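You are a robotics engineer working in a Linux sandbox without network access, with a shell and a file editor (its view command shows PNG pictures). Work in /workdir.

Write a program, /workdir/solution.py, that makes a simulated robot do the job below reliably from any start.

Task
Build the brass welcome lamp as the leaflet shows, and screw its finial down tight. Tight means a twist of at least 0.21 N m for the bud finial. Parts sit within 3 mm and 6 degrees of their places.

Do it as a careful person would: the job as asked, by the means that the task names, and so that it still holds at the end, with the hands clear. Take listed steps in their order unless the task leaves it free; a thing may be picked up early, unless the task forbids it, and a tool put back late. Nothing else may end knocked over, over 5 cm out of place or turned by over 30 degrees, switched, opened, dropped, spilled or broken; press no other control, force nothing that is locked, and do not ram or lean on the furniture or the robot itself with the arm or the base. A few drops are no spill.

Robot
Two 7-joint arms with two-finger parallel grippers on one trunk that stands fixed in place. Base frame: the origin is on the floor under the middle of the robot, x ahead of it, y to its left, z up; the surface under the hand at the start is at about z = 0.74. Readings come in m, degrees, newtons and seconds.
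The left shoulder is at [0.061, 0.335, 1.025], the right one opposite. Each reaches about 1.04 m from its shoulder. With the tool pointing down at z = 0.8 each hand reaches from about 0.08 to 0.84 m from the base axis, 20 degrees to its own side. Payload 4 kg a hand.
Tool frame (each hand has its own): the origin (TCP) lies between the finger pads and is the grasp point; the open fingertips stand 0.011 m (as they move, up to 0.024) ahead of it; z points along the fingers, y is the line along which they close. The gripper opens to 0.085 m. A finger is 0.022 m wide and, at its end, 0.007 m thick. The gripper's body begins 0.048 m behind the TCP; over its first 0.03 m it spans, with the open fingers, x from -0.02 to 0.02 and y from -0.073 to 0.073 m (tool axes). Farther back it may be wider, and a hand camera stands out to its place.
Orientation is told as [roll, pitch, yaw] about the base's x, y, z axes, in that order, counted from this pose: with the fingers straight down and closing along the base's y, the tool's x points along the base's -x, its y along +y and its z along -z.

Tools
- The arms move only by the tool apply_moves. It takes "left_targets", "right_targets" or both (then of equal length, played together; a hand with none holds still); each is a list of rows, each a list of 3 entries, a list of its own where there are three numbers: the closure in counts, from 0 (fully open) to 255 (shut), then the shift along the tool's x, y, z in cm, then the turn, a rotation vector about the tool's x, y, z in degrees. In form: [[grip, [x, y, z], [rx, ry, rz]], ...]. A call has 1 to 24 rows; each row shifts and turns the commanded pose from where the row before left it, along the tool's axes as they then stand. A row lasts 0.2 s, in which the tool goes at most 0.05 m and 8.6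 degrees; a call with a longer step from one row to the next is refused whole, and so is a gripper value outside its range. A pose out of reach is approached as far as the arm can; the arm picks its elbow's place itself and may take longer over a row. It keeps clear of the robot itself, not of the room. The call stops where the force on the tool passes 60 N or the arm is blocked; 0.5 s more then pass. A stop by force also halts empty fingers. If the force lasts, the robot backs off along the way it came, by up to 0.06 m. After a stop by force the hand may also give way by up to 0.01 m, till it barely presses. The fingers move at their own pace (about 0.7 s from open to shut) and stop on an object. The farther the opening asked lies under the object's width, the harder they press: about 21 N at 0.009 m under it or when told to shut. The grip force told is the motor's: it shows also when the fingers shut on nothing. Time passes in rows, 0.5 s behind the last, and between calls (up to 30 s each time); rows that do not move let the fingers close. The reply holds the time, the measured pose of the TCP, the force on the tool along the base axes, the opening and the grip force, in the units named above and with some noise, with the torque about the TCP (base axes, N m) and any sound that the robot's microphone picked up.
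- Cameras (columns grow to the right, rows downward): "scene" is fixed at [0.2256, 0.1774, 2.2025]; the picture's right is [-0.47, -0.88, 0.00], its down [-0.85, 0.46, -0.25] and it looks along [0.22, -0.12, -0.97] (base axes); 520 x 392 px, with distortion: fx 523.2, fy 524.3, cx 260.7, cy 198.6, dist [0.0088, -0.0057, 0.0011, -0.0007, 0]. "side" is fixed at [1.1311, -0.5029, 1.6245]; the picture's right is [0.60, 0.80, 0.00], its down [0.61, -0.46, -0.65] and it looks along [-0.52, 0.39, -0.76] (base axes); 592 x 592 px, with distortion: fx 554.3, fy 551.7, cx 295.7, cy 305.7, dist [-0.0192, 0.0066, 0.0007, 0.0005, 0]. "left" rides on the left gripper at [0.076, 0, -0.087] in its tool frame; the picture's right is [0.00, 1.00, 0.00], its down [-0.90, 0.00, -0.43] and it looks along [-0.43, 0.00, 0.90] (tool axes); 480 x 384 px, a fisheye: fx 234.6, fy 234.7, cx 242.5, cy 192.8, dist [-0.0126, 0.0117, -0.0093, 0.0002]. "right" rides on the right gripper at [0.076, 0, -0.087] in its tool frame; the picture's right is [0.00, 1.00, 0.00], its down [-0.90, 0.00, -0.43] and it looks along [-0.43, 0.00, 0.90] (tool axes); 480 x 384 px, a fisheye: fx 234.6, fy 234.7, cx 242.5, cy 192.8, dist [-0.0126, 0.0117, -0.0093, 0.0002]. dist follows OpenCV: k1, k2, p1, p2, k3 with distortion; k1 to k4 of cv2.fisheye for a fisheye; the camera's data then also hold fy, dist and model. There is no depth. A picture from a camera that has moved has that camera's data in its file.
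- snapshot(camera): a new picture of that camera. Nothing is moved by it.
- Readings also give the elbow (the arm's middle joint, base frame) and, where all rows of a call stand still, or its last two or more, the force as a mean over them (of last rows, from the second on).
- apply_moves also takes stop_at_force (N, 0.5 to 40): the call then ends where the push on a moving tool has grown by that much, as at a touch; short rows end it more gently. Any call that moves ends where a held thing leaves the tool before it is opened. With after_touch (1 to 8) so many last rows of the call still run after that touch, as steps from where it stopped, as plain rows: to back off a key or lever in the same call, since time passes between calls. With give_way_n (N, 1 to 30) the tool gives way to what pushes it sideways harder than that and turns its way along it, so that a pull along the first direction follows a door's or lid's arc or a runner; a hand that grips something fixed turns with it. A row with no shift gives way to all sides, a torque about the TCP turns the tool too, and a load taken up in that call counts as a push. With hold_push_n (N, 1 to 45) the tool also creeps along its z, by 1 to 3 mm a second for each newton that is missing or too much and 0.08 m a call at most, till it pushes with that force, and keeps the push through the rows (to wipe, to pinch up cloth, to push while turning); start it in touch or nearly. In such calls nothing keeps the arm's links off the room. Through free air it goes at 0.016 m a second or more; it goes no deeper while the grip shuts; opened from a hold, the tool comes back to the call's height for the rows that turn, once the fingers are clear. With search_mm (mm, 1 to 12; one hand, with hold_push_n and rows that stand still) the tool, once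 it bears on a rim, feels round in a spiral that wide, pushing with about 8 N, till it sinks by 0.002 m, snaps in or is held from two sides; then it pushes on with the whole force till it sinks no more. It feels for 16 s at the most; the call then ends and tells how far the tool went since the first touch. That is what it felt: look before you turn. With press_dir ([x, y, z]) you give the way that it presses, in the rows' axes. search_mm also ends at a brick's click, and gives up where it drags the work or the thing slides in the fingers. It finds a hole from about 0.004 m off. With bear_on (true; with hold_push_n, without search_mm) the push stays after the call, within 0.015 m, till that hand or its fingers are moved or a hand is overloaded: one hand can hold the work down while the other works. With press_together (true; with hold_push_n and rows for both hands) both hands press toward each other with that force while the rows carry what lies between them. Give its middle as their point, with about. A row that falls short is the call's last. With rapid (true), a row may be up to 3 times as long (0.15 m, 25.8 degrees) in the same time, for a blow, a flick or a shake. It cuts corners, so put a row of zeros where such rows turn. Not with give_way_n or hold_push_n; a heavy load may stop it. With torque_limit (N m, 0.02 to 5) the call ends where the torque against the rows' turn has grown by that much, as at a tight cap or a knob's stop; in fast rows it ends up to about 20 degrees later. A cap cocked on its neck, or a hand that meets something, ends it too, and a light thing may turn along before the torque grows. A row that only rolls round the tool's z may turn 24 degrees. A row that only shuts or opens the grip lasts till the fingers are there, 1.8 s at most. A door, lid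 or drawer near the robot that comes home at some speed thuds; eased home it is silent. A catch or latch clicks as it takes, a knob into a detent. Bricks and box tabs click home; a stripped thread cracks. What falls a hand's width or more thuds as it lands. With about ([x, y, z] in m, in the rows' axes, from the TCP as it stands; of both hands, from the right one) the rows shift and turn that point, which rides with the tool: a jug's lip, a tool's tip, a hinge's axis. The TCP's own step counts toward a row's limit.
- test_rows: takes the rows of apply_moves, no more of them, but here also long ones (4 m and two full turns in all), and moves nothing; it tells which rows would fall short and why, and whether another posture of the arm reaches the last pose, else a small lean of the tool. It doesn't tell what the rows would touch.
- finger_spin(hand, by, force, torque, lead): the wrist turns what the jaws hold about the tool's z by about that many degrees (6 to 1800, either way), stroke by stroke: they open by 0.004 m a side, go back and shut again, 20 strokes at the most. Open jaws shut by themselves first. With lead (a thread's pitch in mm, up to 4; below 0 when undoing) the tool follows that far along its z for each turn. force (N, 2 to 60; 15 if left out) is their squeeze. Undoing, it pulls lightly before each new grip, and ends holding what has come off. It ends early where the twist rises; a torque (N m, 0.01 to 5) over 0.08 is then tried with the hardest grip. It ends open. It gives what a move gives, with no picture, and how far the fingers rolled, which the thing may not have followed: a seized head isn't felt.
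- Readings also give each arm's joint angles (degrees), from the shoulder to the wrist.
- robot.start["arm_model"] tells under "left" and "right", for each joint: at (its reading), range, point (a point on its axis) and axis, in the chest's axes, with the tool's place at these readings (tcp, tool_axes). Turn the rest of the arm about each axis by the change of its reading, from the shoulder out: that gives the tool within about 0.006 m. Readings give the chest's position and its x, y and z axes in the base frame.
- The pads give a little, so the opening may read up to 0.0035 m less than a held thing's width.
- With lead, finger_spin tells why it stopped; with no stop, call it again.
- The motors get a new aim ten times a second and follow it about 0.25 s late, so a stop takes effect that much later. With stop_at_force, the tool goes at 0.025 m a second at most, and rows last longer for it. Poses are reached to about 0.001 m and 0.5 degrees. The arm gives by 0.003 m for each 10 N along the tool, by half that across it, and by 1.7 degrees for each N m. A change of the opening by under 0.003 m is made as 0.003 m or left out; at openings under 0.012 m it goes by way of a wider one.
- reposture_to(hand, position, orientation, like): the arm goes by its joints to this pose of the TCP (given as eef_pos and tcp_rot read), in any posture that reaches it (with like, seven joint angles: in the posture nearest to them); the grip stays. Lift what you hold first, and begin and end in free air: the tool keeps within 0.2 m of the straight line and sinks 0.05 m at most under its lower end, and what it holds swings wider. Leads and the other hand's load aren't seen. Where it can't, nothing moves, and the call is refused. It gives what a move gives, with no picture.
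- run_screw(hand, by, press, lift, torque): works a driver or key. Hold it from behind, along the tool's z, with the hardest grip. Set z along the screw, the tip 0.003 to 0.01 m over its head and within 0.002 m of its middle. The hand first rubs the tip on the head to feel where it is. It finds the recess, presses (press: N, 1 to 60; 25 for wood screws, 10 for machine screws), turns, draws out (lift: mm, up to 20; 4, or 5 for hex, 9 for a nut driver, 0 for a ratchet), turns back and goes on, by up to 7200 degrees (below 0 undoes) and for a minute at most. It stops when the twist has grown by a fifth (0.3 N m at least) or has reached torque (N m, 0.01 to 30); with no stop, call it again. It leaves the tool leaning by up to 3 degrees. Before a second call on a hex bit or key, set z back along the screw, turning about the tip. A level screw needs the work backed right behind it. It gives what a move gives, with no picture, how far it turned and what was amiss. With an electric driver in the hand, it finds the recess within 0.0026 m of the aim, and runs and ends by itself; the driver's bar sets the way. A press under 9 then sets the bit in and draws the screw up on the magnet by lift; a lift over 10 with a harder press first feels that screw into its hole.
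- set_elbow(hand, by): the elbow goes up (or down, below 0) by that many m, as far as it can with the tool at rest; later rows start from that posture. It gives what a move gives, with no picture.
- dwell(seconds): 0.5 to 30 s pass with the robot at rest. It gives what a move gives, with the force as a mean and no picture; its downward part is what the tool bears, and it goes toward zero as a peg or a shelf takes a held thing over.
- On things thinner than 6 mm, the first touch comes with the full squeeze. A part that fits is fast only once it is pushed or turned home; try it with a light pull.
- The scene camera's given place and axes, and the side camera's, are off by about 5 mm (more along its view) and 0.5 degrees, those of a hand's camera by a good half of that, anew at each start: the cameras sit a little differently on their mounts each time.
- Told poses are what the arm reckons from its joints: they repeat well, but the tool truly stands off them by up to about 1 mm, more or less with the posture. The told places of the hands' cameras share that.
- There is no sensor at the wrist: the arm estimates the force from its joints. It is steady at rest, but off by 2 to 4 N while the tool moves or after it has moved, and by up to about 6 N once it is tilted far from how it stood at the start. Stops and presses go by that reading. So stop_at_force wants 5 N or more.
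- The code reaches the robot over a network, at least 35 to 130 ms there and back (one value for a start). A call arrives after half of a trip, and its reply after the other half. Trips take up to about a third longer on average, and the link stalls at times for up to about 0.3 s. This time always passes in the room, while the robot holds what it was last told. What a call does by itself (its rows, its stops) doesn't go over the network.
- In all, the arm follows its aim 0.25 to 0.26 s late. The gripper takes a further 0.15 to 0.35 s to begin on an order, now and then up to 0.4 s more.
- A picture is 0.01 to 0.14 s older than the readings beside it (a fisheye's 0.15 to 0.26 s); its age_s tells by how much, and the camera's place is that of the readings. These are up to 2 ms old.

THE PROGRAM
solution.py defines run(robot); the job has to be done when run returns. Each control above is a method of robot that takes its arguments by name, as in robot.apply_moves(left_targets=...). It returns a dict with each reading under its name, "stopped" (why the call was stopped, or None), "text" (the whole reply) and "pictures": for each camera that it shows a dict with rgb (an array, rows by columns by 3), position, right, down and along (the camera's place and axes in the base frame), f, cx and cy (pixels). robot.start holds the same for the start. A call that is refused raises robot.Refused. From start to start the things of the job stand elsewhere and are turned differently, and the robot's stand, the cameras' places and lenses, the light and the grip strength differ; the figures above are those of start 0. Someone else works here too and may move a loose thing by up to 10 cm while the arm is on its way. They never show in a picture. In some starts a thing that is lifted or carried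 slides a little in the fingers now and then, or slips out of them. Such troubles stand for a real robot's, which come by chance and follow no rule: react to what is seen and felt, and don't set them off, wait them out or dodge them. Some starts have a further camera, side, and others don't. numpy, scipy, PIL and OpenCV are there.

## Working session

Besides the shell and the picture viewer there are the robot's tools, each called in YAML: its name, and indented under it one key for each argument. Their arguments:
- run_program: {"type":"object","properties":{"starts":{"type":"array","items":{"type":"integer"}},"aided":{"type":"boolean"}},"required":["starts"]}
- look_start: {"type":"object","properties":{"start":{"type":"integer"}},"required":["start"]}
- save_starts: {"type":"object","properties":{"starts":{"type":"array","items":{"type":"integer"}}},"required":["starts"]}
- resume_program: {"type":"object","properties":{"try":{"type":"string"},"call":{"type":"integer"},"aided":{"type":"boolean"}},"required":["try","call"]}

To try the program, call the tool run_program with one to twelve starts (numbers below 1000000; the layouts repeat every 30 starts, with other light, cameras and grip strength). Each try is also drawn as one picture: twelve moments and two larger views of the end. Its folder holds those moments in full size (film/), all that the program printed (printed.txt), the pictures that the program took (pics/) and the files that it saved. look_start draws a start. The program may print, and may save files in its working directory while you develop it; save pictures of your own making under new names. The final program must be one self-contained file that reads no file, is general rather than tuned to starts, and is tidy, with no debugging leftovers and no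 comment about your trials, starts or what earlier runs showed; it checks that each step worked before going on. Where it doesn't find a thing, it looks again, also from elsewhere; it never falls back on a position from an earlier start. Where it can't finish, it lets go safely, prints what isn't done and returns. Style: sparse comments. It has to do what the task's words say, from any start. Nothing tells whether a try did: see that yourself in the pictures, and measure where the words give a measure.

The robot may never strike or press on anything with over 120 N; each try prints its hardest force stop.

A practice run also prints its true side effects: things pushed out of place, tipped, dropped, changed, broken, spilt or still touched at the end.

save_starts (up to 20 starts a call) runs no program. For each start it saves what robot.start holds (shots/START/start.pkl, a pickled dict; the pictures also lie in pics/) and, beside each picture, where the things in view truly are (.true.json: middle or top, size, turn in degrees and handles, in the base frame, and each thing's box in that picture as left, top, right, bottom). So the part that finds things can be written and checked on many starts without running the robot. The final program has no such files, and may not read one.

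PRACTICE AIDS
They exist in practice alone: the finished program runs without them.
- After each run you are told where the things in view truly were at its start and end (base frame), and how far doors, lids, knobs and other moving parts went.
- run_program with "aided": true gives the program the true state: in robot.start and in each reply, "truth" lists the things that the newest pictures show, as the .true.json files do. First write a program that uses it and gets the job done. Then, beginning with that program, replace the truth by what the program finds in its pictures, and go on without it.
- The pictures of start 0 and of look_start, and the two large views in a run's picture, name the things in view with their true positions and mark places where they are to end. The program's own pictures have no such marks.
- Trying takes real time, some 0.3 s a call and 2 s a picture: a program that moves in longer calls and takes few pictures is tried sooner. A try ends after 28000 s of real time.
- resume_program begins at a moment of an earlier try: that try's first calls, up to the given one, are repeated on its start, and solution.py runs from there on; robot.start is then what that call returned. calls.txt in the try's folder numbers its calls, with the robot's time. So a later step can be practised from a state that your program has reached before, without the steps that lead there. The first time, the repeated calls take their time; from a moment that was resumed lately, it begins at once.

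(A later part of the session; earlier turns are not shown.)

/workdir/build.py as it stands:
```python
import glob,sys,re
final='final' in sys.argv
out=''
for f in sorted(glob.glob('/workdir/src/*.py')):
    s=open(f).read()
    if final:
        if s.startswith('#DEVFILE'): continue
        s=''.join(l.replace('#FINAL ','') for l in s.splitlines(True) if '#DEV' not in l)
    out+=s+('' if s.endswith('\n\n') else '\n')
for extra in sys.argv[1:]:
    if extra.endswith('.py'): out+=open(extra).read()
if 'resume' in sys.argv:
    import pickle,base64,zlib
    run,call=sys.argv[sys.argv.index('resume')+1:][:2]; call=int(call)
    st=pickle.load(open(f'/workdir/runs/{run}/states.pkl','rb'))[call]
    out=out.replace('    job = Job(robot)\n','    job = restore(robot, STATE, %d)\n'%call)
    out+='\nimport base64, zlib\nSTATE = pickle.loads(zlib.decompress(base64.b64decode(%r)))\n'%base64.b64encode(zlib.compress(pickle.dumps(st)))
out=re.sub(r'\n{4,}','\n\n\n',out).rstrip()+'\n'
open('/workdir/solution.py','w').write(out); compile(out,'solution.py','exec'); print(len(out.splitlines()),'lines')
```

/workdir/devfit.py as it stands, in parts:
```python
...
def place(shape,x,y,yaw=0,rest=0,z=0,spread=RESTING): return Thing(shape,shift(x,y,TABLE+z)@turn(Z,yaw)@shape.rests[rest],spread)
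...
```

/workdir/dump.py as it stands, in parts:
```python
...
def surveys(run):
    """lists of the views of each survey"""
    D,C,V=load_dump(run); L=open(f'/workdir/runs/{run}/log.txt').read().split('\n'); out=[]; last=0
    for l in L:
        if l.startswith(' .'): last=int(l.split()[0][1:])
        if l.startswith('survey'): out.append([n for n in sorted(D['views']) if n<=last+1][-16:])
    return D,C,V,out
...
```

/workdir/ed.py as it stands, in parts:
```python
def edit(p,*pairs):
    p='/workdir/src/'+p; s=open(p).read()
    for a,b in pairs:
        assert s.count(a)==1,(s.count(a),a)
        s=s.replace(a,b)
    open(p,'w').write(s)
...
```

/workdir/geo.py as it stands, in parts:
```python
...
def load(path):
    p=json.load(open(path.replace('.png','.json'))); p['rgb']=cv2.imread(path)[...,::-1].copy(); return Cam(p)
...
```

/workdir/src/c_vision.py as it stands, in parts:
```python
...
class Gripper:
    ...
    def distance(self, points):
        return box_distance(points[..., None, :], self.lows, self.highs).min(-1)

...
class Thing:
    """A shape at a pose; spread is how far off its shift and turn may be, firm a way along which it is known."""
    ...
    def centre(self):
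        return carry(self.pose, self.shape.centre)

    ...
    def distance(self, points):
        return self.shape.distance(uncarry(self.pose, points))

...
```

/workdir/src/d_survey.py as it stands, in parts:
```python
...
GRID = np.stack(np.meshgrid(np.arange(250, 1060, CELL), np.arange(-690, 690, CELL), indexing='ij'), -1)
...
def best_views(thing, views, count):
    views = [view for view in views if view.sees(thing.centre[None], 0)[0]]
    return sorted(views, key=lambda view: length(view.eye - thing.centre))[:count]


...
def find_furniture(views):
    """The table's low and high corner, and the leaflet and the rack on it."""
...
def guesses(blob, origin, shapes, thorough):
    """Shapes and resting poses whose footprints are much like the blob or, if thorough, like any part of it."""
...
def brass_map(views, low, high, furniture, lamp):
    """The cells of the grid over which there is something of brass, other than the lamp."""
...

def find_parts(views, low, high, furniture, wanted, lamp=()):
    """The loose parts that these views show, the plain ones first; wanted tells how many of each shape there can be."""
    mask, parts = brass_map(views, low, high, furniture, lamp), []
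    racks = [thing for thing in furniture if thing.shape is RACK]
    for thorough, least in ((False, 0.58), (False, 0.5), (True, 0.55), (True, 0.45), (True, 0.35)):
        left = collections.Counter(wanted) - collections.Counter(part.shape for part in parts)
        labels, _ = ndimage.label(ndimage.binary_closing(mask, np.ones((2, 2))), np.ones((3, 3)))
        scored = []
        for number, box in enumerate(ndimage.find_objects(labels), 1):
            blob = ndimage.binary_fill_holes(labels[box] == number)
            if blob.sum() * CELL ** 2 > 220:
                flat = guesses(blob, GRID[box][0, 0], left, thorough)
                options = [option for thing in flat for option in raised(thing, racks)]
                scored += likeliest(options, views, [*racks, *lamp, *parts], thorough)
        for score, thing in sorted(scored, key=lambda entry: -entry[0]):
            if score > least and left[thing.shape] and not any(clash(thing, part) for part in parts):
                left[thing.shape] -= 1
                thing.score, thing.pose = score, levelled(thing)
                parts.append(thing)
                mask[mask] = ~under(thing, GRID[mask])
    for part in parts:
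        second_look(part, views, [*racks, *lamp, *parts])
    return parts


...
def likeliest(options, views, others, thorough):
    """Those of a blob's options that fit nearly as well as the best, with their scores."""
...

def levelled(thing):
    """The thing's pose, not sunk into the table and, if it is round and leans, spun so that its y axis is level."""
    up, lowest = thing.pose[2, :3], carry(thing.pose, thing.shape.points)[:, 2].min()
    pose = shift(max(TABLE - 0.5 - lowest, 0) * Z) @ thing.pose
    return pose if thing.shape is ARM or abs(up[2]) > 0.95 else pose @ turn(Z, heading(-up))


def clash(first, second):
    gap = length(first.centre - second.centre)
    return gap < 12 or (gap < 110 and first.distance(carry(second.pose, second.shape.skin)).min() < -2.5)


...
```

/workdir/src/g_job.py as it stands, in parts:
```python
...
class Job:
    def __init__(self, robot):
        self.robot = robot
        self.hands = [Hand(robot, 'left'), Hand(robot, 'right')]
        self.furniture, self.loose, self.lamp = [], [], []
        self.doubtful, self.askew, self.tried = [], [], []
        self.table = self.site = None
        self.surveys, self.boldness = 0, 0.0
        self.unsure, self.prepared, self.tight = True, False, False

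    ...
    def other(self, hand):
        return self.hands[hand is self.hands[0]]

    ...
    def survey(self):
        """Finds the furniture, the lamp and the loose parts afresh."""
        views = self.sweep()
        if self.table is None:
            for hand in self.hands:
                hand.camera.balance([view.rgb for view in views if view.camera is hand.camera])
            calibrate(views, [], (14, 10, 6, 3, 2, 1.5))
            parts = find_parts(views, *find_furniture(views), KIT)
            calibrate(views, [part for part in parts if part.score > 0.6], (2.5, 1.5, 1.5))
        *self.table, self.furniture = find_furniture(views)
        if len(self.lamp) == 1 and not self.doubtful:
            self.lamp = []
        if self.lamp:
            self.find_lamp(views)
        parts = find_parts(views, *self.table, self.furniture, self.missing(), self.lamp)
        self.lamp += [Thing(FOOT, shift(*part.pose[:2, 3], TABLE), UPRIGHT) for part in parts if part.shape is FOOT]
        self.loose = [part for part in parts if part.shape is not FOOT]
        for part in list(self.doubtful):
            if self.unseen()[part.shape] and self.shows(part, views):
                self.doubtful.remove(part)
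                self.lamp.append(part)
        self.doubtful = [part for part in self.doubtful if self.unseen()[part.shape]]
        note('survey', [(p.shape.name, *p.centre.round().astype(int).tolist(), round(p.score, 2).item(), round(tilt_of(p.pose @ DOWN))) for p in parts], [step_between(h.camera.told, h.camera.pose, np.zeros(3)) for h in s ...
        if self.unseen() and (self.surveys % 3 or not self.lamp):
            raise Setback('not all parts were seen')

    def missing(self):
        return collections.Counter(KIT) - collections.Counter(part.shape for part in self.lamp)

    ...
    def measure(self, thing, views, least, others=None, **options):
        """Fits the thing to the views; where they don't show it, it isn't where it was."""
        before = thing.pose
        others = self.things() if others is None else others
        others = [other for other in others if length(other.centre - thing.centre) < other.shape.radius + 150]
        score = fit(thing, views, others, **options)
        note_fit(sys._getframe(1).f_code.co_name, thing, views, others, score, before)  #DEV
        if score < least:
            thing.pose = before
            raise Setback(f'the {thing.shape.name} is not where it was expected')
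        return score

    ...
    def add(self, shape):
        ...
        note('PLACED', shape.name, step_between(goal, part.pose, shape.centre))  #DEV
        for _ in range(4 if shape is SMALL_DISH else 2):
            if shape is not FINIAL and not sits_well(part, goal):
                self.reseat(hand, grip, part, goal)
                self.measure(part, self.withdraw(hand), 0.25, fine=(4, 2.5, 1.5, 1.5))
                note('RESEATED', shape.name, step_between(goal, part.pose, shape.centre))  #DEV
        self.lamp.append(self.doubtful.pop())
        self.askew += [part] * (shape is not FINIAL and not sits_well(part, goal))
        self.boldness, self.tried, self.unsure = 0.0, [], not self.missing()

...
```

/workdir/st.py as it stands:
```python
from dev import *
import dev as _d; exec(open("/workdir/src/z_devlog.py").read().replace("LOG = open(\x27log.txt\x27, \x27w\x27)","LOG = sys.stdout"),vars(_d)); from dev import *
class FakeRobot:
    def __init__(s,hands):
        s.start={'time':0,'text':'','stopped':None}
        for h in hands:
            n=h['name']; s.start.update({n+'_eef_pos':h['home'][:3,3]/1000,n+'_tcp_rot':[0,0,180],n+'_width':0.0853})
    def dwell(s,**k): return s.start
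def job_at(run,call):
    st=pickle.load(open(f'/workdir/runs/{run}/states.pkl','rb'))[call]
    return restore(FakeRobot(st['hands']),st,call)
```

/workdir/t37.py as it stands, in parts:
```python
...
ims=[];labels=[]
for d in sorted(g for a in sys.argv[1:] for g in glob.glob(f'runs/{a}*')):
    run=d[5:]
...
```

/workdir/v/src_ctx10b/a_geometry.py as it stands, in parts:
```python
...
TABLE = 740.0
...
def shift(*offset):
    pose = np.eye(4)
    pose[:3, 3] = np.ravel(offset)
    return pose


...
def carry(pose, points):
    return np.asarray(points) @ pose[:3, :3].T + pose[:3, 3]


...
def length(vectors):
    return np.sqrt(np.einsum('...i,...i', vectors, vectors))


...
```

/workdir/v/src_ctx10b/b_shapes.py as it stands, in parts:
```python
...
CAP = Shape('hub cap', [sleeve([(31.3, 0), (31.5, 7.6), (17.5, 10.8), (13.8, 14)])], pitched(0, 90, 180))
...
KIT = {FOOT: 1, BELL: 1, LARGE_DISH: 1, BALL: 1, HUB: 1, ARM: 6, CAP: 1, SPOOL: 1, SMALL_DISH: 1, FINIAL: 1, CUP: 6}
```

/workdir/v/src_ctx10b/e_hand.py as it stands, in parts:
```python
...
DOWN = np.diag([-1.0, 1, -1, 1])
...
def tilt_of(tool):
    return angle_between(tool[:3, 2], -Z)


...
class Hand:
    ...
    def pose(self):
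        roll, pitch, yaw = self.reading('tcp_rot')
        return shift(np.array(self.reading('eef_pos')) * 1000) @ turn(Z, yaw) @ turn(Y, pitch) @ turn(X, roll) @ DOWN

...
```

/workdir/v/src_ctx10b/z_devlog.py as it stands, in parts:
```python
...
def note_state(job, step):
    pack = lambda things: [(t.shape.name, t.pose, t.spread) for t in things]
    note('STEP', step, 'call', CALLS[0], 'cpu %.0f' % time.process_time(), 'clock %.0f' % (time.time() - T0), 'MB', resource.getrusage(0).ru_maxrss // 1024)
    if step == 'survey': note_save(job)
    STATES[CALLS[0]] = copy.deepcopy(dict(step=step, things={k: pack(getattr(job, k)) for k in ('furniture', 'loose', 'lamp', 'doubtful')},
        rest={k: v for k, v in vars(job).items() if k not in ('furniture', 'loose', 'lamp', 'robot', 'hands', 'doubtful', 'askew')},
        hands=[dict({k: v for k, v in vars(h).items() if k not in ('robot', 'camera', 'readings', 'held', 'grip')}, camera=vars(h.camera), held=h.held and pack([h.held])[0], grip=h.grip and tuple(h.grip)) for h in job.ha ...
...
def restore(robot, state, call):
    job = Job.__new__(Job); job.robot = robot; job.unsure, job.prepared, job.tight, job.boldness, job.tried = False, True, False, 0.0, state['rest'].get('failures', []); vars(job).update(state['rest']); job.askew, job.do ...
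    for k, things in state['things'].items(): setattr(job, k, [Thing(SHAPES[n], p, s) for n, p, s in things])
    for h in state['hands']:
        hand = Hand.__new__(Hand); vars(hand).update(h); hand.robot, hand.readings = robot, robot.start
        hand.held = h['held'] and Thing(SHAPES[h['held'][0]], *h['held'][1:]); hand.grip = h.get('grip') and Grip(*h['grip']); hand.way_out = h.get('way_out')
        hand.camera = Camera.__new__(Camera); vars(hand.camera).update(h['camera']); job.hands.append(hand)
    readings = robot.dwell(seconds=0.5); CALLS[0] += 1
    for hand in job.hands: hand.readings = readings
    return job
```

View /workdir/runs/040_start71/film.png

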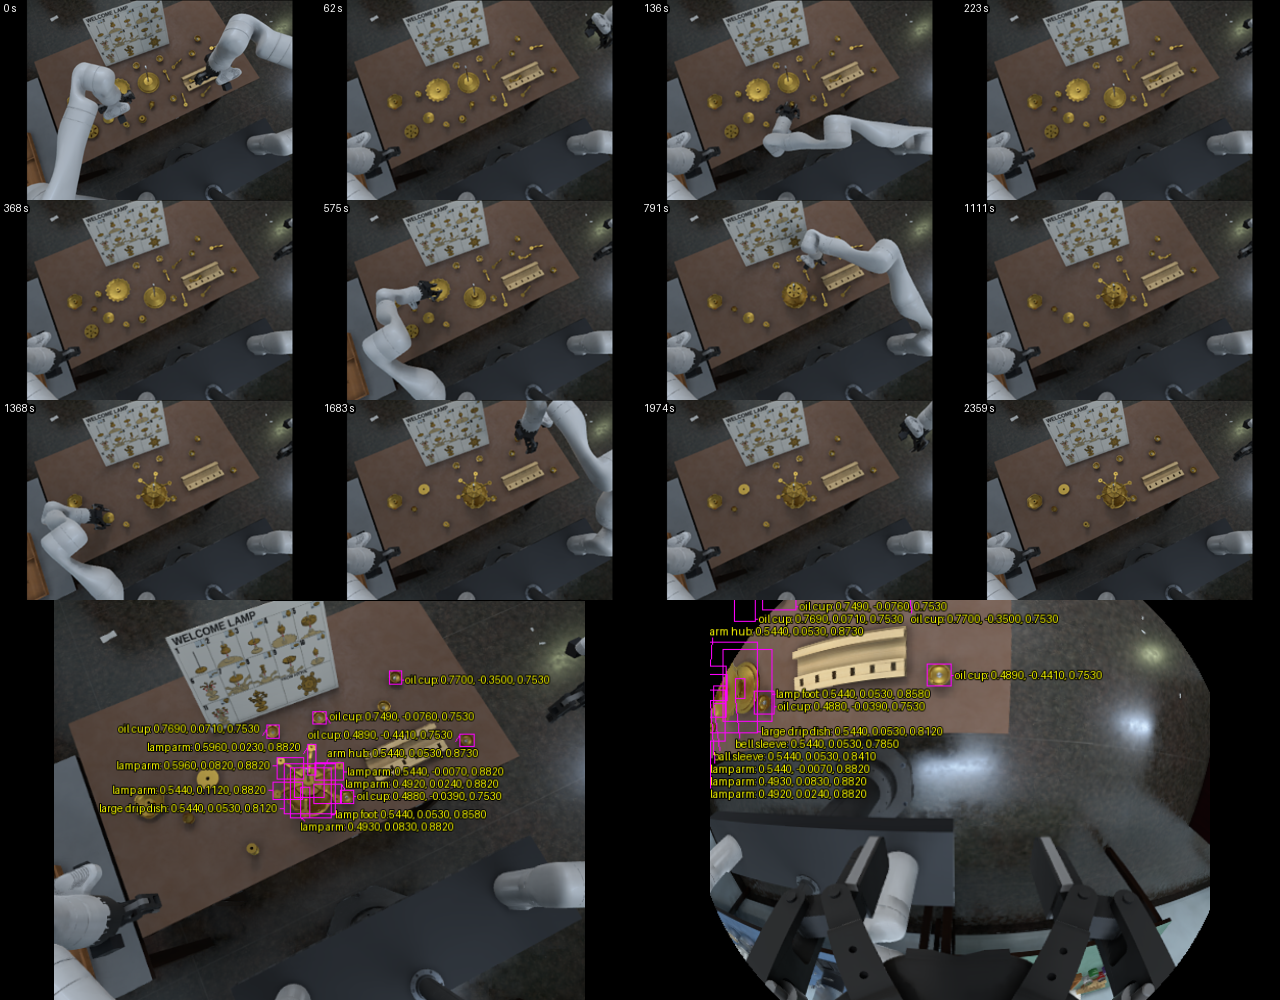

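```bash
cd /workdir && grep '^survey' runs/040_start71/log.txt | tail -7 | sed -e "s/('oil cup'[^)]*), //g" | cut -c1-260; cat > t62.py <<'E'
from st import *
import dump
run='040_start71'; D,C,V,S=dump.surveys(run); job=job_at(run,948)
ims=[]
for s in S[4:7]:
    views=[V[n] for n in s]; lo,hi,f=find_furniture(views)
    m=brass_map(views,lo,hi,f,job.lamp); ims.append(np.dstack([m*255]*3).astype(np.uint8)[::-1,::-1])
views=[V[n] for n in S[4]]
t=Thing(CAP,shift(700,290,TABLE))
bv=best_views(t,views,4)
row=np.hstack([cv2.resize(v.rgb[...,::-1],(345,276)) for v in bv])
cv2.imwrite('v/m.png',np.vstack([np.hstack(ims),row]))
E
python3 t62.py
```

```text
survey [('spool sleeve', 467, 265, 763, 0.8, 0), ('hub cap', 542, 111, 771, 0.69, 90), ('small dish', 722, 483, 750, 0.68, 0), ('finial', 632, 396, 764, 0.52, 0)] [array([-0.5, -1.7, -1.1, -0.1, -0.3, -0. ]), array([ 1.1,  1.5,  0.6, -0.3, -0.2, -0.2])] [array
survey [('small dish', 722, 483, 750, 0.78, 0), ('spool sleeve', 467, 264, 763, 0.77, 0), ('hub cap', 575, -4, 771, 0.54, 90), ('finial', 632, 397, 764, 0.52, 0)] [array([-0.5, -1.7, -1.1, -0.1, -0.3, -0. ]), array([ 1.1,  1.5,  0.6, -0.3, -0.2, -0.2])] [array
survey [('spool sleeve', 467, 264, 763, 0.8, 0), ('small dish', 722, 484, 750, 0.73, 0), ('hub cap', 578, -3, 771, 0.64, 90), ('finial', 632, 397, 764, 0.53, 0)] [array([-0.5, -1.7, -1.1, -0.1, -0.3, -0. ]), array([ 1.1,  1.5,  0.6, -0.3, -0.2, -0.2])] [array(
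survey [('spool sleeve', 467, 265, 763, 0.81, 0), ('small dish', 722, 483, 750, 0.68, 0), ('hub cap', 527, 109, 771, 0.62, 90), ('finial', 632, 397, 764, 0.62, 0)] [array([-0.5, -1.7, -1.1, -0.1, -0.3, -0. ]), array([ 1.1,  1.5,  0.6, -0.3, -0.2, -0.2])] [arra
survey [('small dish', 722, 483, 750, 0.79, 0), ('spool sleeve', 467, 264, 763, 0.76, 0), ('hub cap', 579, -2, 771, 0.54, 90), ('finial', 632, 397, 764, 0.52, 0)] [array([-0.5, -1.7, -1.1, -0.1, -0.3, -0. ]), array([ 1.1,  1.5,  0.6, -0.3, -0.2, -0.2])] [array
survey [('spool sleeve', 467, 265, 763, 0.81, 0), ('small dish', 722, 483, 750, 0.72, 0), ('hub cap', 580, -2, 771, 0.64, 90), ('finial', 632, 397, 764, 0.52, 0)] [array([-0.5, -1.7, -1.1, -0.1, -0.3, -0. ]), array([ 1.1,  1.5,  0.6, -0.3, -0.2, -0.2])] [array
survey [('spool sleeve', 467, 265, 763, 0.8, 0), ('small dish', 722, 483, 750, 0.7, 0), ('hub cap', 534, 111, 772, 0.63, 90), ('finial', 632, 397, 764, 0.51, 0)] [array([-0.5, -1.7, -1.1, -0.1, -0.3, -0. ]), array([ 1.1,  1.5,  0.6, -0.3, -0.2, -0.2])] [array(
```

View /workdir/v/m.png

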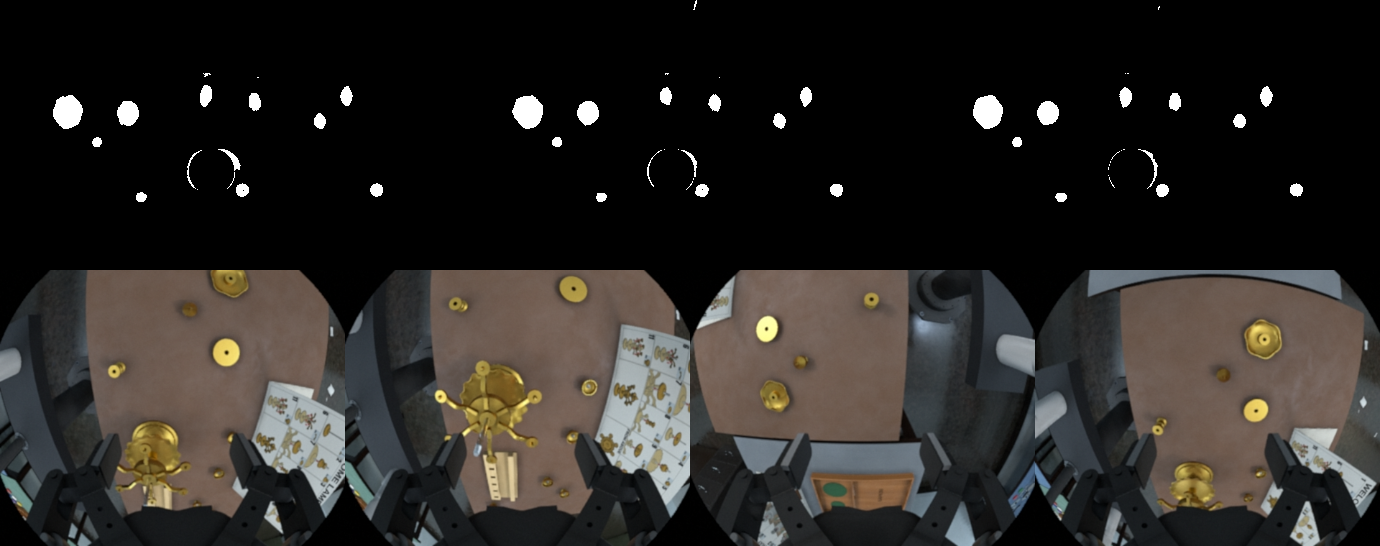

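```bash
cd /workdir && cat > t63.py <<'E'
from st import *
import dump,dev
run='040_start71'; D,C,V,S=dump.surveys(run); job=job_at(run,948)
for s in S[4:7]:
    views=[V[n] for n in s]; lo,hi,f=find_furniture(views)
    mask=brass_map(views,lo,hi,f,job.lamp)
    labels, _ = ndimage.label(ndimage.binary_closing(mask, np.ones((2, 2))), np.ones((3, 3)))
    for number, box in enumerate(ndimage.find_objects(labels), 1):
        blob = ndimage.binary_fill_holes(labels[box] == number)
        c=GRID[labels==number].mean(0)
        if blob.sum()*9>220 and (length(c-(720,305))<40 or length(c-(544,53))<80):
          for thorough in (False,True):
            opts=guesses(blob,GRID[box][0,0],job.missing(),thorough)
            print(c,blob.sum()*9,thorough,[(t.shape.name,round(tilt_of(t.pose@DOWN)),t.centre.round().tolist(),round(float(sc),2)) for sc,t in sorted(likeliest(opts,views,job.lamp,thorough),key=lambda e:-e[0])[:3]])
E
python3 t63.py
```

```text
[573.3  -9.8] 1431 False [('hub cap', 90, [584.0, -2.0, 772.0], 0.3), ('finial', 127, [573.0, 0.0, 755.0], 0.28)]
[573.3  -9.8] 1431 True [('hub cap', 83, [584.0, 7.0, 772.0], 0.55), ('hub cap', 83, [565.0, -3.0, 771.0], 0.46), ('hub cap', 100, [580.0, -4.0, 772.0], 0.46)]
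[551.5 115. ] 756 False [('oil cup', 85, [519.0, 98.0, 758.0], 0.66), ('hub cap', 90, [544.0, 111.0, 771.0], 0.66), ('hub cap', 90, [534.0, 116.0, 771.0], 0.57)]
[551.5 115. ] 756 True []
[718.3 304.5] 3888 False [('hub cap', 180, [720.0, 307.0, 747.0], 0.42), ('hub cap', 0, [724.0, 305.0, 747.0], 0.38)]
[718.3 304.5] 3888 True [('hub cap', 180, [720.0, 304.0, 747.0], 0.65), ('hub cap', 180, [720.0, 304.0, 747.0], 0.65)]
[551.4 115.7] 531 False [('hub cap', 90, [539.0, 112.0, 772.0], 0.6), ('oil cup', 85, [545.0, 104.0, 758.0], 0.5)]
[551.4 115.7] 531 True []
[574.8  -8.3] 828 False [('hub cap', 90, [576.0, -4.0, 771.0], 0.41)]
[574.8  -8.3] 828 True [('hub cap', 102, [586.0, 3.0, 772.0], 0.56), ('hub cap', 96, [551.0, -11.0, 772.0], 0.54), ('hub cap', 100, [570.0, -7.0, 771.0], 0.53)]
[719.8 304.2] 3699 False [('hub cap', 180, [718.0, 304.0, 747.0], 0.41), ('hub cap', 0, [724.0, 305.0, 747.0], 0.35)]
[719.8 304.2] 3699 True [('hub cap', 180, [720.0, 304.0, 747.0], 0.64)]
[563.1  -7.6] 1107 False [('hub cap', 90, [580.0, -3.0, 772.0], 0.57)]
[563.1  -7.6] 1107 True [('hub cap', 91, [540.0, -10.0, 771.0], 0.62), ('hub cap', 80, [578.0, 3.0, 772.0], 0.56), ('hub cap', 100, [585.0, 2.0, 771.0], 0.55)]
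[719.4 304.4] 3681 False [('hub cap', 180, [718.0, 303.0, 747.0], 0.39), ('hub cap', 0, [722.0, 305.0, 747.0], 0.35)]
[719.4 304.4] 3681 True [('hub cap', 180, [720.0, 304.0, 747.0], 0.63), ('hub cap', 180, [720.0, 304.0, 747.0], 0.63)]
```

```bash
cd /workdir && python3 - <<'E'
from ed import *
edit('d_survey.py',
("def find_parts(views, low, high, furniture, wanted, lamp=()):","def find_parts(views, low, high, furniture, wanted, lamp=(), missed=()):"),
("""        for score, thing in sorted(scored, key=lambda entry: -entry[0]):
            if score > least""","""        scored = [(score * credit(thing, lamp, missed), thing) for score, thing in scored]
        for score, thing in sorted(scored, key=lambda entry: -entry[0]):
            if score > least"""),
("""def levelled(thing):""",'''def credit(thing, lamp, missed):
    """A weight against a part that reaches into the lamp, or that close looks have failed to find in that place."""
    misses = sum(other.shape is thing.shape and length(other.centre - thing.centre) < 25 for other in missed)
    return 0.75 ** min(misses, 2) * (0.55 if any(clash(part, thing) for part in lamp) else 1)


def levelled(thing):'''),
("""    return gap < 12 or (gap < 110 and first.distance(carry(second.pose, second.shape.skin)).min() < -2.5)""",
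"""    near = gap < first.shape.radius + second.shape.radius
    return gap < 12 or (near and first.distance(carry(second.pose, second.shape.skin)).min() < -2.5)"""))
edit('g_job.py',
("self.doubtful, self.askew, self.tried = [], [], []","self.doubtful, self.askew, self.tried, self.missed = [], [], [], []"),
("self.missing(), self.lamp)\n","self.missing(), self.lamp, self.missed)\n"),
("""            thing.pose = before
            raise""","""            thing.pose = before
            self.missed.append(thing)
            raise"""),
("self.boldness, self.tried, self.unsure = 0.0, [], not self.missing()","self.boldness, self.tried, self.missed, self.unsure = 0.0, [], [], not self.missing()"))
edit('z_devlog.py',("'doubtful', 'askew')}","'doubtful', 'askew', 'missed')}"),("job.hands = [];","job.hands = []; job.missed = [];"))
E
cat > t64.py <<'E'
# survey regression: re-runs find_parts on recorded surveys, compares with the log
from st import *
import dump,dev,re,ast
dev.note=lambda *a:None
note=lambda *a:None
runs=[r[5:] for a in sys.argv[2:] for r in sorted(glob.glob(f'runs/{a}*'))][int(sys.argv[1])::2]
for run in runs:
    D,C,V,S=dump.surveys(run); ST=pickle.load(open(f'runs/{run}/states.pkl','rb'))
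    L=[l for l in open(f'runs/{run}/log.txt') if l.startswith('survey')]
    for s,l in list(zip(S,L))[1:]:
        old=ast.literal_eval(l[7:l.index('] [')+1])
        calls=[c for c in ST if c>=s[-1]]
        if not calls or not old: continue
        job=restore(FakeRobot(ST[min(calls)]['hands']),ST[min(calls)],min(calls))
        if len(job.lamp)<2: continue
        views=[V[n] for n in s]
        parts=find_parts(views,*job.table,job.furniture,job.missing(),job.lamp)
        new=[(p.shape.name,*p.centre.round().astype(int).tolist(),round(float(p.score),2),round(tilt_of(p.pose@DOWN))) for p in parts]
        same=lambda a,b:a[0]==b[0] and length(np.subtract(a[1:4],b[1:4]))<8
        print(run,s[-1],len(old),'gone',[a for a in old if not any(same(a,b) for b in new)],'new',[a for a in new if not any(same(a,b) for b in old)],'lower',[(a,b[4]) for a in new for b in old if same(a,b) and a[4]<0.75*b[4]],flush=True)
E
time (timeout 560 python3 t64.py 0 040 > v/o0.txt 2>&1 & timeout 560 python3 t64.py 1 040 > v/o1.txt 2>&1; wait); grep -hv '^SECOND' v/o0.txt v/o1.txt | cut -c1-250
```

```text
040_start66 1067 3 gone [] new [] lower []
040_start68 260 19 gone [] new [] lower []
040_start70 995 6 gone [] new [] lower []
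040_start72 300 18 gone [] new [] lower []
040_start72 468 16 gone [] new [] lower []
040_start72 820 11 gone [] new [] lower []
040_start65 1151 1 gone [] new [] lower []
040_start71 682 14 gone [] new [] lower []
040_start71 1003 10 gone [('hub cap', 542, 111, 771, 0.69, 90)] new [('hub cap', 720, 304, 747, 0.65, 180)] lower []
040_start71 1068 10 gone [('hub cap', 575, -4, 771, 0.54, 90)] new [('hub cap', 720, 304, 747, 0.64, 180)] lower []
040_start71 1137 10 gone [('hub cap', 578, -3, 771, 0.64, 90)] new [('hub cap', 720, 304, 747, 0.63, 180)] lower []
040_start71 1209 10 gone [('hub cap', 527, 109, 771, 0.62, 90)] new [('hub cap', 720, 304, 747, 0.65, 180)] lower []
040_start71 1300 10 gone [('hub cap', 579, -2, 771, 0.54, 90)] new [('hub cap', 720, 304, 747, 0.64, 180)] lower []
040_start71 1369 10 gone [('hub cap', 580, -2, 771, 0.64, 90)] new [('hub cap', 720, 304, 747, 0.64, 180)] lower []
040_start71 1438 10 gone [('hub cap', 534, 111, 772, 0.63, 90)] new [('hub cap', 720, 304, 747, 0.64, 180)] lower []
040_start73 588 13 gone [] new [] lower []
040_start73 872 9 gone [] new [] lower []
040_start73 1154 6 gone [] new [] lower []
040_start73 1232 6 gone [] new [] lower []
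040_start75 1158 1 gone [] new [] lower []
real	4m18.561s
user	7m13.562s
sys	0m1.856s
```

```bash
cd /workdir && cat > t65.py <<'E'
# first-survey regression
from st import *
import dump,dev,ast
dev.note=lambda *a:None
runs=[r[5:] for a in sys.argv[2:] for r in sorted(glob.glob(f'runs/{a}*'))][int(sys.argv[1])::2]
for run in runs:
    D,C,V,S=dump.surveys(run)
    l=[l for l in open(f'runs/{run}/log.txt') if l.startswith('survey')][0]
    old=ast.literal_eval(l[7:l.index('] [')+1]); views=[V[n] for n in S[0]]
    parts=find_parts(views,*find_furniture(views),KIT)
    new=[(p.shape.name,*p.centre.round().astype(int).tolist(),round(float(p.score),2),round(tilt_of(p.pose@DOWN))) for p in parts]
    same=lambda a,b:a[0]==b[0] and length(np.subtract(a[1:4],b[1:4]))<8
    print(run,len(old),'gone',[a for a in old if not any(same(a,b) for b in new)],'new',[a for a in new if not any(same(a,b) for b in old)],'least',min(new,key=lambda a:a[4]),flush=True)
E
(timeout 570 python3 t65.py 0 040 > v/o0.txt 2>&1 & timeout 570 python3 t65.py 1 040 > v/o1.txt 2>&1; wait); grep -hv '^SECOND' v/o0.txt v/o1.txt | cut -c1-250; python3 build.py resume 040_start71 948
```

```text
040_start64 21 gone [] new [] least ('arm', 441, 27, 751, 0.55, 16)
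040_start66 21 gone [] new [] least ('arm', 575, -46, 751, 0.59, 16)
040_start68 21 gone [] new [] least ('arm', 555, -281, 765, 0.6, 13)
040_start70 21 gone [] new [] least ('large dish', 726, 91, 749, 0.61, 0)
040_start72 21 gone [] new [] least ('finial', 472, 3, 756, 0.58, 90)
040_start74 21 gone [] new [] least ('large dish', 783, 238, 749, 0.51, 0)
040_start65 21 gone [] new [] least ('arm', 537, -270, 748, 0.63, 90)
040_start67 21 gone [] new [] least ('arm', 441, -185, 763, 0.62, 3)
040_start69 21 gone [] new [] least ('arm', 594, -348, 752, 0.64, 16)
040_start71 21 gone [] new [] least ('arm', 454, -92, 751, 0.58, 16)
040_start73 21 gone [] new [] least ('large dish', 691, 121, 749, 0.65, 0)
040_start75 21 gone [] new [] least ('large dish', 659, 212, 749, 0.58, 0)
2228 lines
```

resume_program:
  try: "040_start71"
  call: 948

```text
start 71: the program ran to its end; ended at 2481 s after 630 calls; force stops 0; side effects: none; picture: runs/041_start71/film.png
truly, at the start (base frame, m): lamp foot middle [0.645, 0.048, 0.858], turned 73.0 degrees; bell sleeve middle [0.459, 0.172, 0.758], turned -127.0 degrees; large drip dish middle [0.68, 0.23, 0.749], turned -90.0 degrees; ball sleeve middle [0.702, 0.343, 0.76], turned -136.0 degrees; arm hub middle [0.519, 0.456, 0.752], turned -81.0 degrees; lamp arm middle [0.541, -0.215, 0.754], turned -80.0 degrees; oil cup middle [0.488, -0.039, 0.753], turned -178.0 degrees; lamp arm middle [0.67, -0.43, 0.75], turned 75.0 degrees; oil cup middle [0.749, -0.076, 0.753], turned -142.0 degrees; lamp arm middle [0.635, -0.068, 0.75], turned -3.0 degrees; oil cup middle [0.489, -0.441, 0.753], turned -101.0 degrees; lamp arm middle [0.677, -0.158, 0.75], turned 110.0 degrees; oil cup middle [0.769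, 0.071, 0.753], turned -34.0 degrees; lamp arm middle [0.447, -0.232, 0.75], turned 113.0 degrees; oil cup middle [0.77, -0.35, 0.753], turned -119.0 degrees; lamp arm middle [0.457, -0.093, 0.75], turned 170.0 degrees
truly, at the end (base frame, m): lamp foot middle [0.544, 0.053, 0.858], turned 68.0 degrees; bell sleeve middle [0.544, 0.053, 0.785], turned -108.0 degrees; large drip dish middle [0.544, 0.053, 0.812], turned -104.0 degrees; ball sleeve middle [0.544, 0.053, 0.841], turned -170.0 degrees; arm hub middle [0.544, 0.053, 0.873], turned -91.0 degrees; lamp arm middle [0.544, -0.006, 0.883], turned -90.0 degrees; oil cup middle [0.622, 0.094, 0.906], turned 13.0 degrees; lamp arm middle [0.545, 0.112, 0.883], turned 89.0 degrees; oil cup middle [0.545, -0.036, 0.906], turned -127.0 degrees; lamp arm middle [0.595, 0.023, 0.883], turned -31.0 degrees; oil cup middle [0.467, 0.01, 0.906], turned -87.0 degrees; lamp arm middle [0.596, 0.081, 0.883], turned 28.0 degrees; oil cup middle [0.545, 0.141, 0.906], turned -64.0 degrees; lamp arm middle [0.494, 0.084, 0.883], turned 149.0 degrees; oil cup middle [0.469, 0.099, 0.906], turned -130.0 degrees; lamp arm middle [0.493, 0.024, 0.883], turned -151.0 degrees
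The lamp is built and its finial is tight.
```

```bash
cd /workdir; grep -v '^ \.' runs/041_start71/log.txt | grep -E '^(SETBACK|SET ASIDE|HAND OVER|DRAG|ADD hub|STEP survey|SECOND LOOK hub cap|TIGHT|fit .* put_down)' | cut -c1-170; for s in 71 72; do grep -B26 -m2 'SETBACK the fingers did not shut' runs/040_start$s/log.txt | grep -E '^fit|appl [0-9]+ \{|w[0-7]' | cut -c1-175 | tail -12; done; grep -A22 'SET ASIDE arm \[ 539.8' runs/040_start71/log.txt | cut -c1-175 | tail -12
```

```text
STEP survey call 949 cpu 1 clock 703 MB 178
SECOND LOOK hub cap [720.2 304.1 747.1] 0.63 0.63 180 180
SET ASIDE hub cap [720.2 304.1 747.1] to [597.1 270.7] left (63, 77.0, 0.9694214876033058) can_add tilt 180 90
fit 9 put_down hub cap score 0.62 at [600.8 284.8 770.8] moved [ 3.8  1.9 -0.6 -3.8 -2.2  0.1] doubt [0.64, 0.97, 0.59]
ADD hub cap [604.3 278.8 771.4] left [63.  73.   0.7] cost 2.34 way [0. 0. 1.]
TIGHT True -0.6782738032537736
STEP survey call 1520 cpu 64 clock 1398 MB 260
 .126 l repo 0  t224 [ 380.   480.4 1110.1] F [ 0.6  0.5 -1.4] w35.5 M [0.12, 0.21, 0.19]   
 .127 r appl 14  t228 [ 541.6 -216.   821.2] F [-0.3  1.8 -0.9] w46.4 M [-0.03, 0.1, -0.25]   
fit 14 grasp arm score 0.82 at [ 553.4 -180.1  751.5] moved [ 0.8  0.1  0.5  0.7 -0.8 -0.7] doubt [0.64, 0.39, 1.1]
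fit 15 confirm arm score 0.82 at [ 553.5 -180.1  751.6] moved [ 0.  -0.   0.1  0.2 -0.  -0.1] doubt [0.63, 0.39, 1.08]
 .136 r appl 11 {'stop_at_force': 8} t237 [ 543.1 -215.   767.5] F [-0.5  2.  -0.4] w85.0 M [-0.27, -0.11, -0.13]   
 .137 r appl 4 {'stop_at_force': 6} t238 [ 542.5 -214.6  762.8] F [-0.8  1.1  1.5] w85.0 M [-0.11, -0.07, -0.09]   
fit 16 confirm arm score 0.82 at [ 553.5 -180.2  751.4] moved [-0.  -0.  -0.2 -0.3  0.3  0.1] doubt [0.41, 0.28, 0.56]
fit 17 grasp arm score 0.82 at [ 554.  -180.2  751.9] moved [ 0.8  0.2  1.3  1.5 -0.4 -0.6] doubt [0.68, 0.4, 1.14]
fit 18 confirm arm score 0.82 at [ 554.1 -180.3  752.1] moved [ 0.1 -0.1  0.2  0.5 -0.1 -0.2] doubt [0.66, 0.39, 1.1]
 .210 r appl 11 {'stop_at_force': 8} t357 [ 542.7 -215.   768. ] F [-1.   0.5  0. ] w85.0 M [-0.14, -0.07, -0.12]   
 .211 r appl 4 {'stop_at_force': 6} t358 [ 542.8 -215.1  762.5] F [1.  2.1 1.8] w85.0 M [-0.32, 0.23, -0.17]   
fit 19 confirm arm score 0.81 at [ 553.7 -180.2  751.2] moved [-0.4  0.1 -0.9 -1.4  0.3  0.7] doubt [0.42, 0.28, 0.57]
 .742 r appl 1  t1132 [579.7 322.1 829. ] F [-3.3 -0.7  0. ] w21.2 M [0.04, -0.37, -0.15] q [  57   77   26   24  -60   66 -100] [  62   75    0   25  -33   62 -105]  
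fit 139 put_down arm score 0.83 at [584.  324.8 744. ] moved [ 3.4 -0.1 -0.4  0.  -1.6  0.2] doubt [1.0, 0.46, 0.76]
 .744 r appl 24  t1142 [ 409.8 -345.6 1090.7] F [-3.1  1.4  0. ] w21.2 M [-0.05, -0.42, -0.07]   
 .745 r appl 5  t1143 [ 379.5 -479.2 1112.1] F [-2.9  0.5 -1.2] w21.2 M [0.08, -0.45, -0.19]   
 .746 r repo 0  t1144 [ 379.9 -480.2 1109.9] F [-2.9  1.7  0.3] w21.2 M [-0.22, -0.5, -0.07]   
 .747 l appl 14  t1147 [595.5 357.4 813.8] F [0.  0.8 1.1] w20.0 M [-0.1, -0.3, 0.1]   
fit 140 grasp arm score 0.64 at [583.  324.5 744.9] moved [-1.  -0.3  0.8 -0.   2.6  0.1] doubt [0.35, 0.33, 0.69]
fit 141 confirm arm score 0.64 at [583.  324.5 744.9] moved [-0.  -0.   0.   0.2  0.5  0. ] doubt [0.35, 0.32, 0.69]
 .756 l appl 11 {'stop_at_force': 8} t1157 [595.1 357.2 761.2] F [0.  0.6 0.4] w84.8 M [0.05, -0.39, 0.03]   
 .757 l appl 4 {'stop_at_force': 6} t1158 [594.9 357.5 755.7] F [0.8 1.7 0.9] w84.8 M [-0.08, -0.2, 0.14]   
fit 142 confirm arm score 0.67 at [583.1 324.7 744.9] moved [ 0.1  0.1  0.  -0.1  0.   0.2] doubt [0.3, 0.23, 0.49]
 .764 l appl 1  t1164 [595.4 357.8 755.6] F [-0.6  2.5  3.6] w68.4 M [-0.07, -0.25, 0.11]   
 .284 r appl 5 {'stop_at_force': 6} t476 [ 542.8 -215.9  761.1] F [ 0.  -0.7  1. ] w85.0 M [0.14, 0.01, -0.02]   
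 .285 r appl 1  t477 [ 542.8 -216.   761.5] F [-0.2 -0.8  1.2] w85.0 M [0.17, -0.01, -0.02]   
fit 22 confirm arm score 0.82 at [ 553.6 -180.7  751. ] moved [ 0.1 -0.   0.1  0.   0.1  0. ] doubt [0.41, 0.27, 0.56]
 .287 r appl 1  t478 [ 543.3 -214.7  760.4] F [ 0.3  0.7 -0.5] w85.0 M [-0.07, 0.08, 0.0]   
 .288 r appl 1  t478 [ 542.7 -216.4  761.4] F [-0.9  1.7  1.6] w85.0 M [-0.16, -0.04, 0.02]   
 .289 r appl 1  t479 [ 542.8 -215.4  760. ] F [0.7 2.6 2. ] w85.0 M [-0.33, 0.2, 0.05]   
 .290 r appl 1  t480 [ 543.  -215.4  761.3] F [0.  0.3 4. ] w80.7 M [-0.04, 0.16, -0.01]   
 .291 r appl 8  t482 [ 542.  -215.1  819.8] F [1.3 1.5 0.4] w80.7 M [-0.19, 0.2, -0.17]   
 .292 r appl 1  t483 [ 542.1 -215.2  819.3] F [1.2 1.5 0.3] w80.7 M [-0.18, 0.2, -0.18]   
fit 23 check_hold arm score 0.78 at [ 15.3 -33.   11. ] moved [ 1.2  0.5  0.6 -0.5  0.1  1.4] doubt [0.21, 0.36, 0.22]
fit 24 check_hold arm score 0.80 at [ 15.5 -32.9  11.7] moved [ 1.5  0.6  1.3 -0.7 -1.8  1.7] doubt [0.82, 0.45, 0.99]
fit 25 check_hold arm score 0.79 at [ 15.5 -32.9  11.1] moved [ 0.2  0.1  0.1 -0.1 -0.1  0.3] doubt [0.21, 0.36, 0.22]
```

```bash
cd /workdir; ls; python3 build.py final; wc solution.py; python3 -m py_compile solution.py && echo ok; grep -nE "DEV|CALLS|note\(|import sys|open\(|pickle|truth|start ?[0-9]" solution.py; awk 'length>120' solution.py | wc -l; grep -n "^import\|^from" solution.py; grep -n "#" solution.py | wc -l
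```

```text
__pycache__
base.py
build.py
dev.py
devfit.py
drops.py
dump.py
ed.py
ex1.py
ex2.py
ex3.py
ex4.py
fake.py
fin.py
geo.py
harness.py
leaf.py
mont.py
ortho.py
pics
rect.py
rep.py
runs
shapefit.py
shots
solution.py
src
st.py
start0
t1.py
t10.py
t11.py
t12.py
t13.py
t14.py
t15.py
t16.py
t17.py
t18.py
t19.py
t2.py
t20.py
t21.py
t22.py
t23.py
t24.py
t25.py
t26.py
t27.py
t28.py
t29.py
t3.py
t30.py
t31.py
t32.py
t33.py
t34.py
t35.py
t36.py
t37.py
t38.py
t39.py
t4.py
t40.py
t41.py
t42.py
t43.py
t44.py
t45.py
t46.py
t47.py
t48.py
t49.py
t5.py
t50.py
t51.py
t52.py
t53.py
t54.py
t55.py
t56.py
t57.py
t58.py
t59.py
t6.py
t60.py
t61.py
t62.py
t63.py
t64.py
t65.py
t7.py
t8.py
t9.py
top.py
truth.py
v
x1.py
xbase.py
2147 lines
  2147  12562 104635 solution.py
ok
0
2:import collections
3:import contextlib
4:import copy
5:import functools
6:import itertools
7:import math
9:import cv2
10:import numpy as np
11:from scipy import ndimage
12:from scipy.linalg import block_diag
13:from scipy.spatial import cKDTree
14:from scipy.spatial.transform import Rotation
17
```

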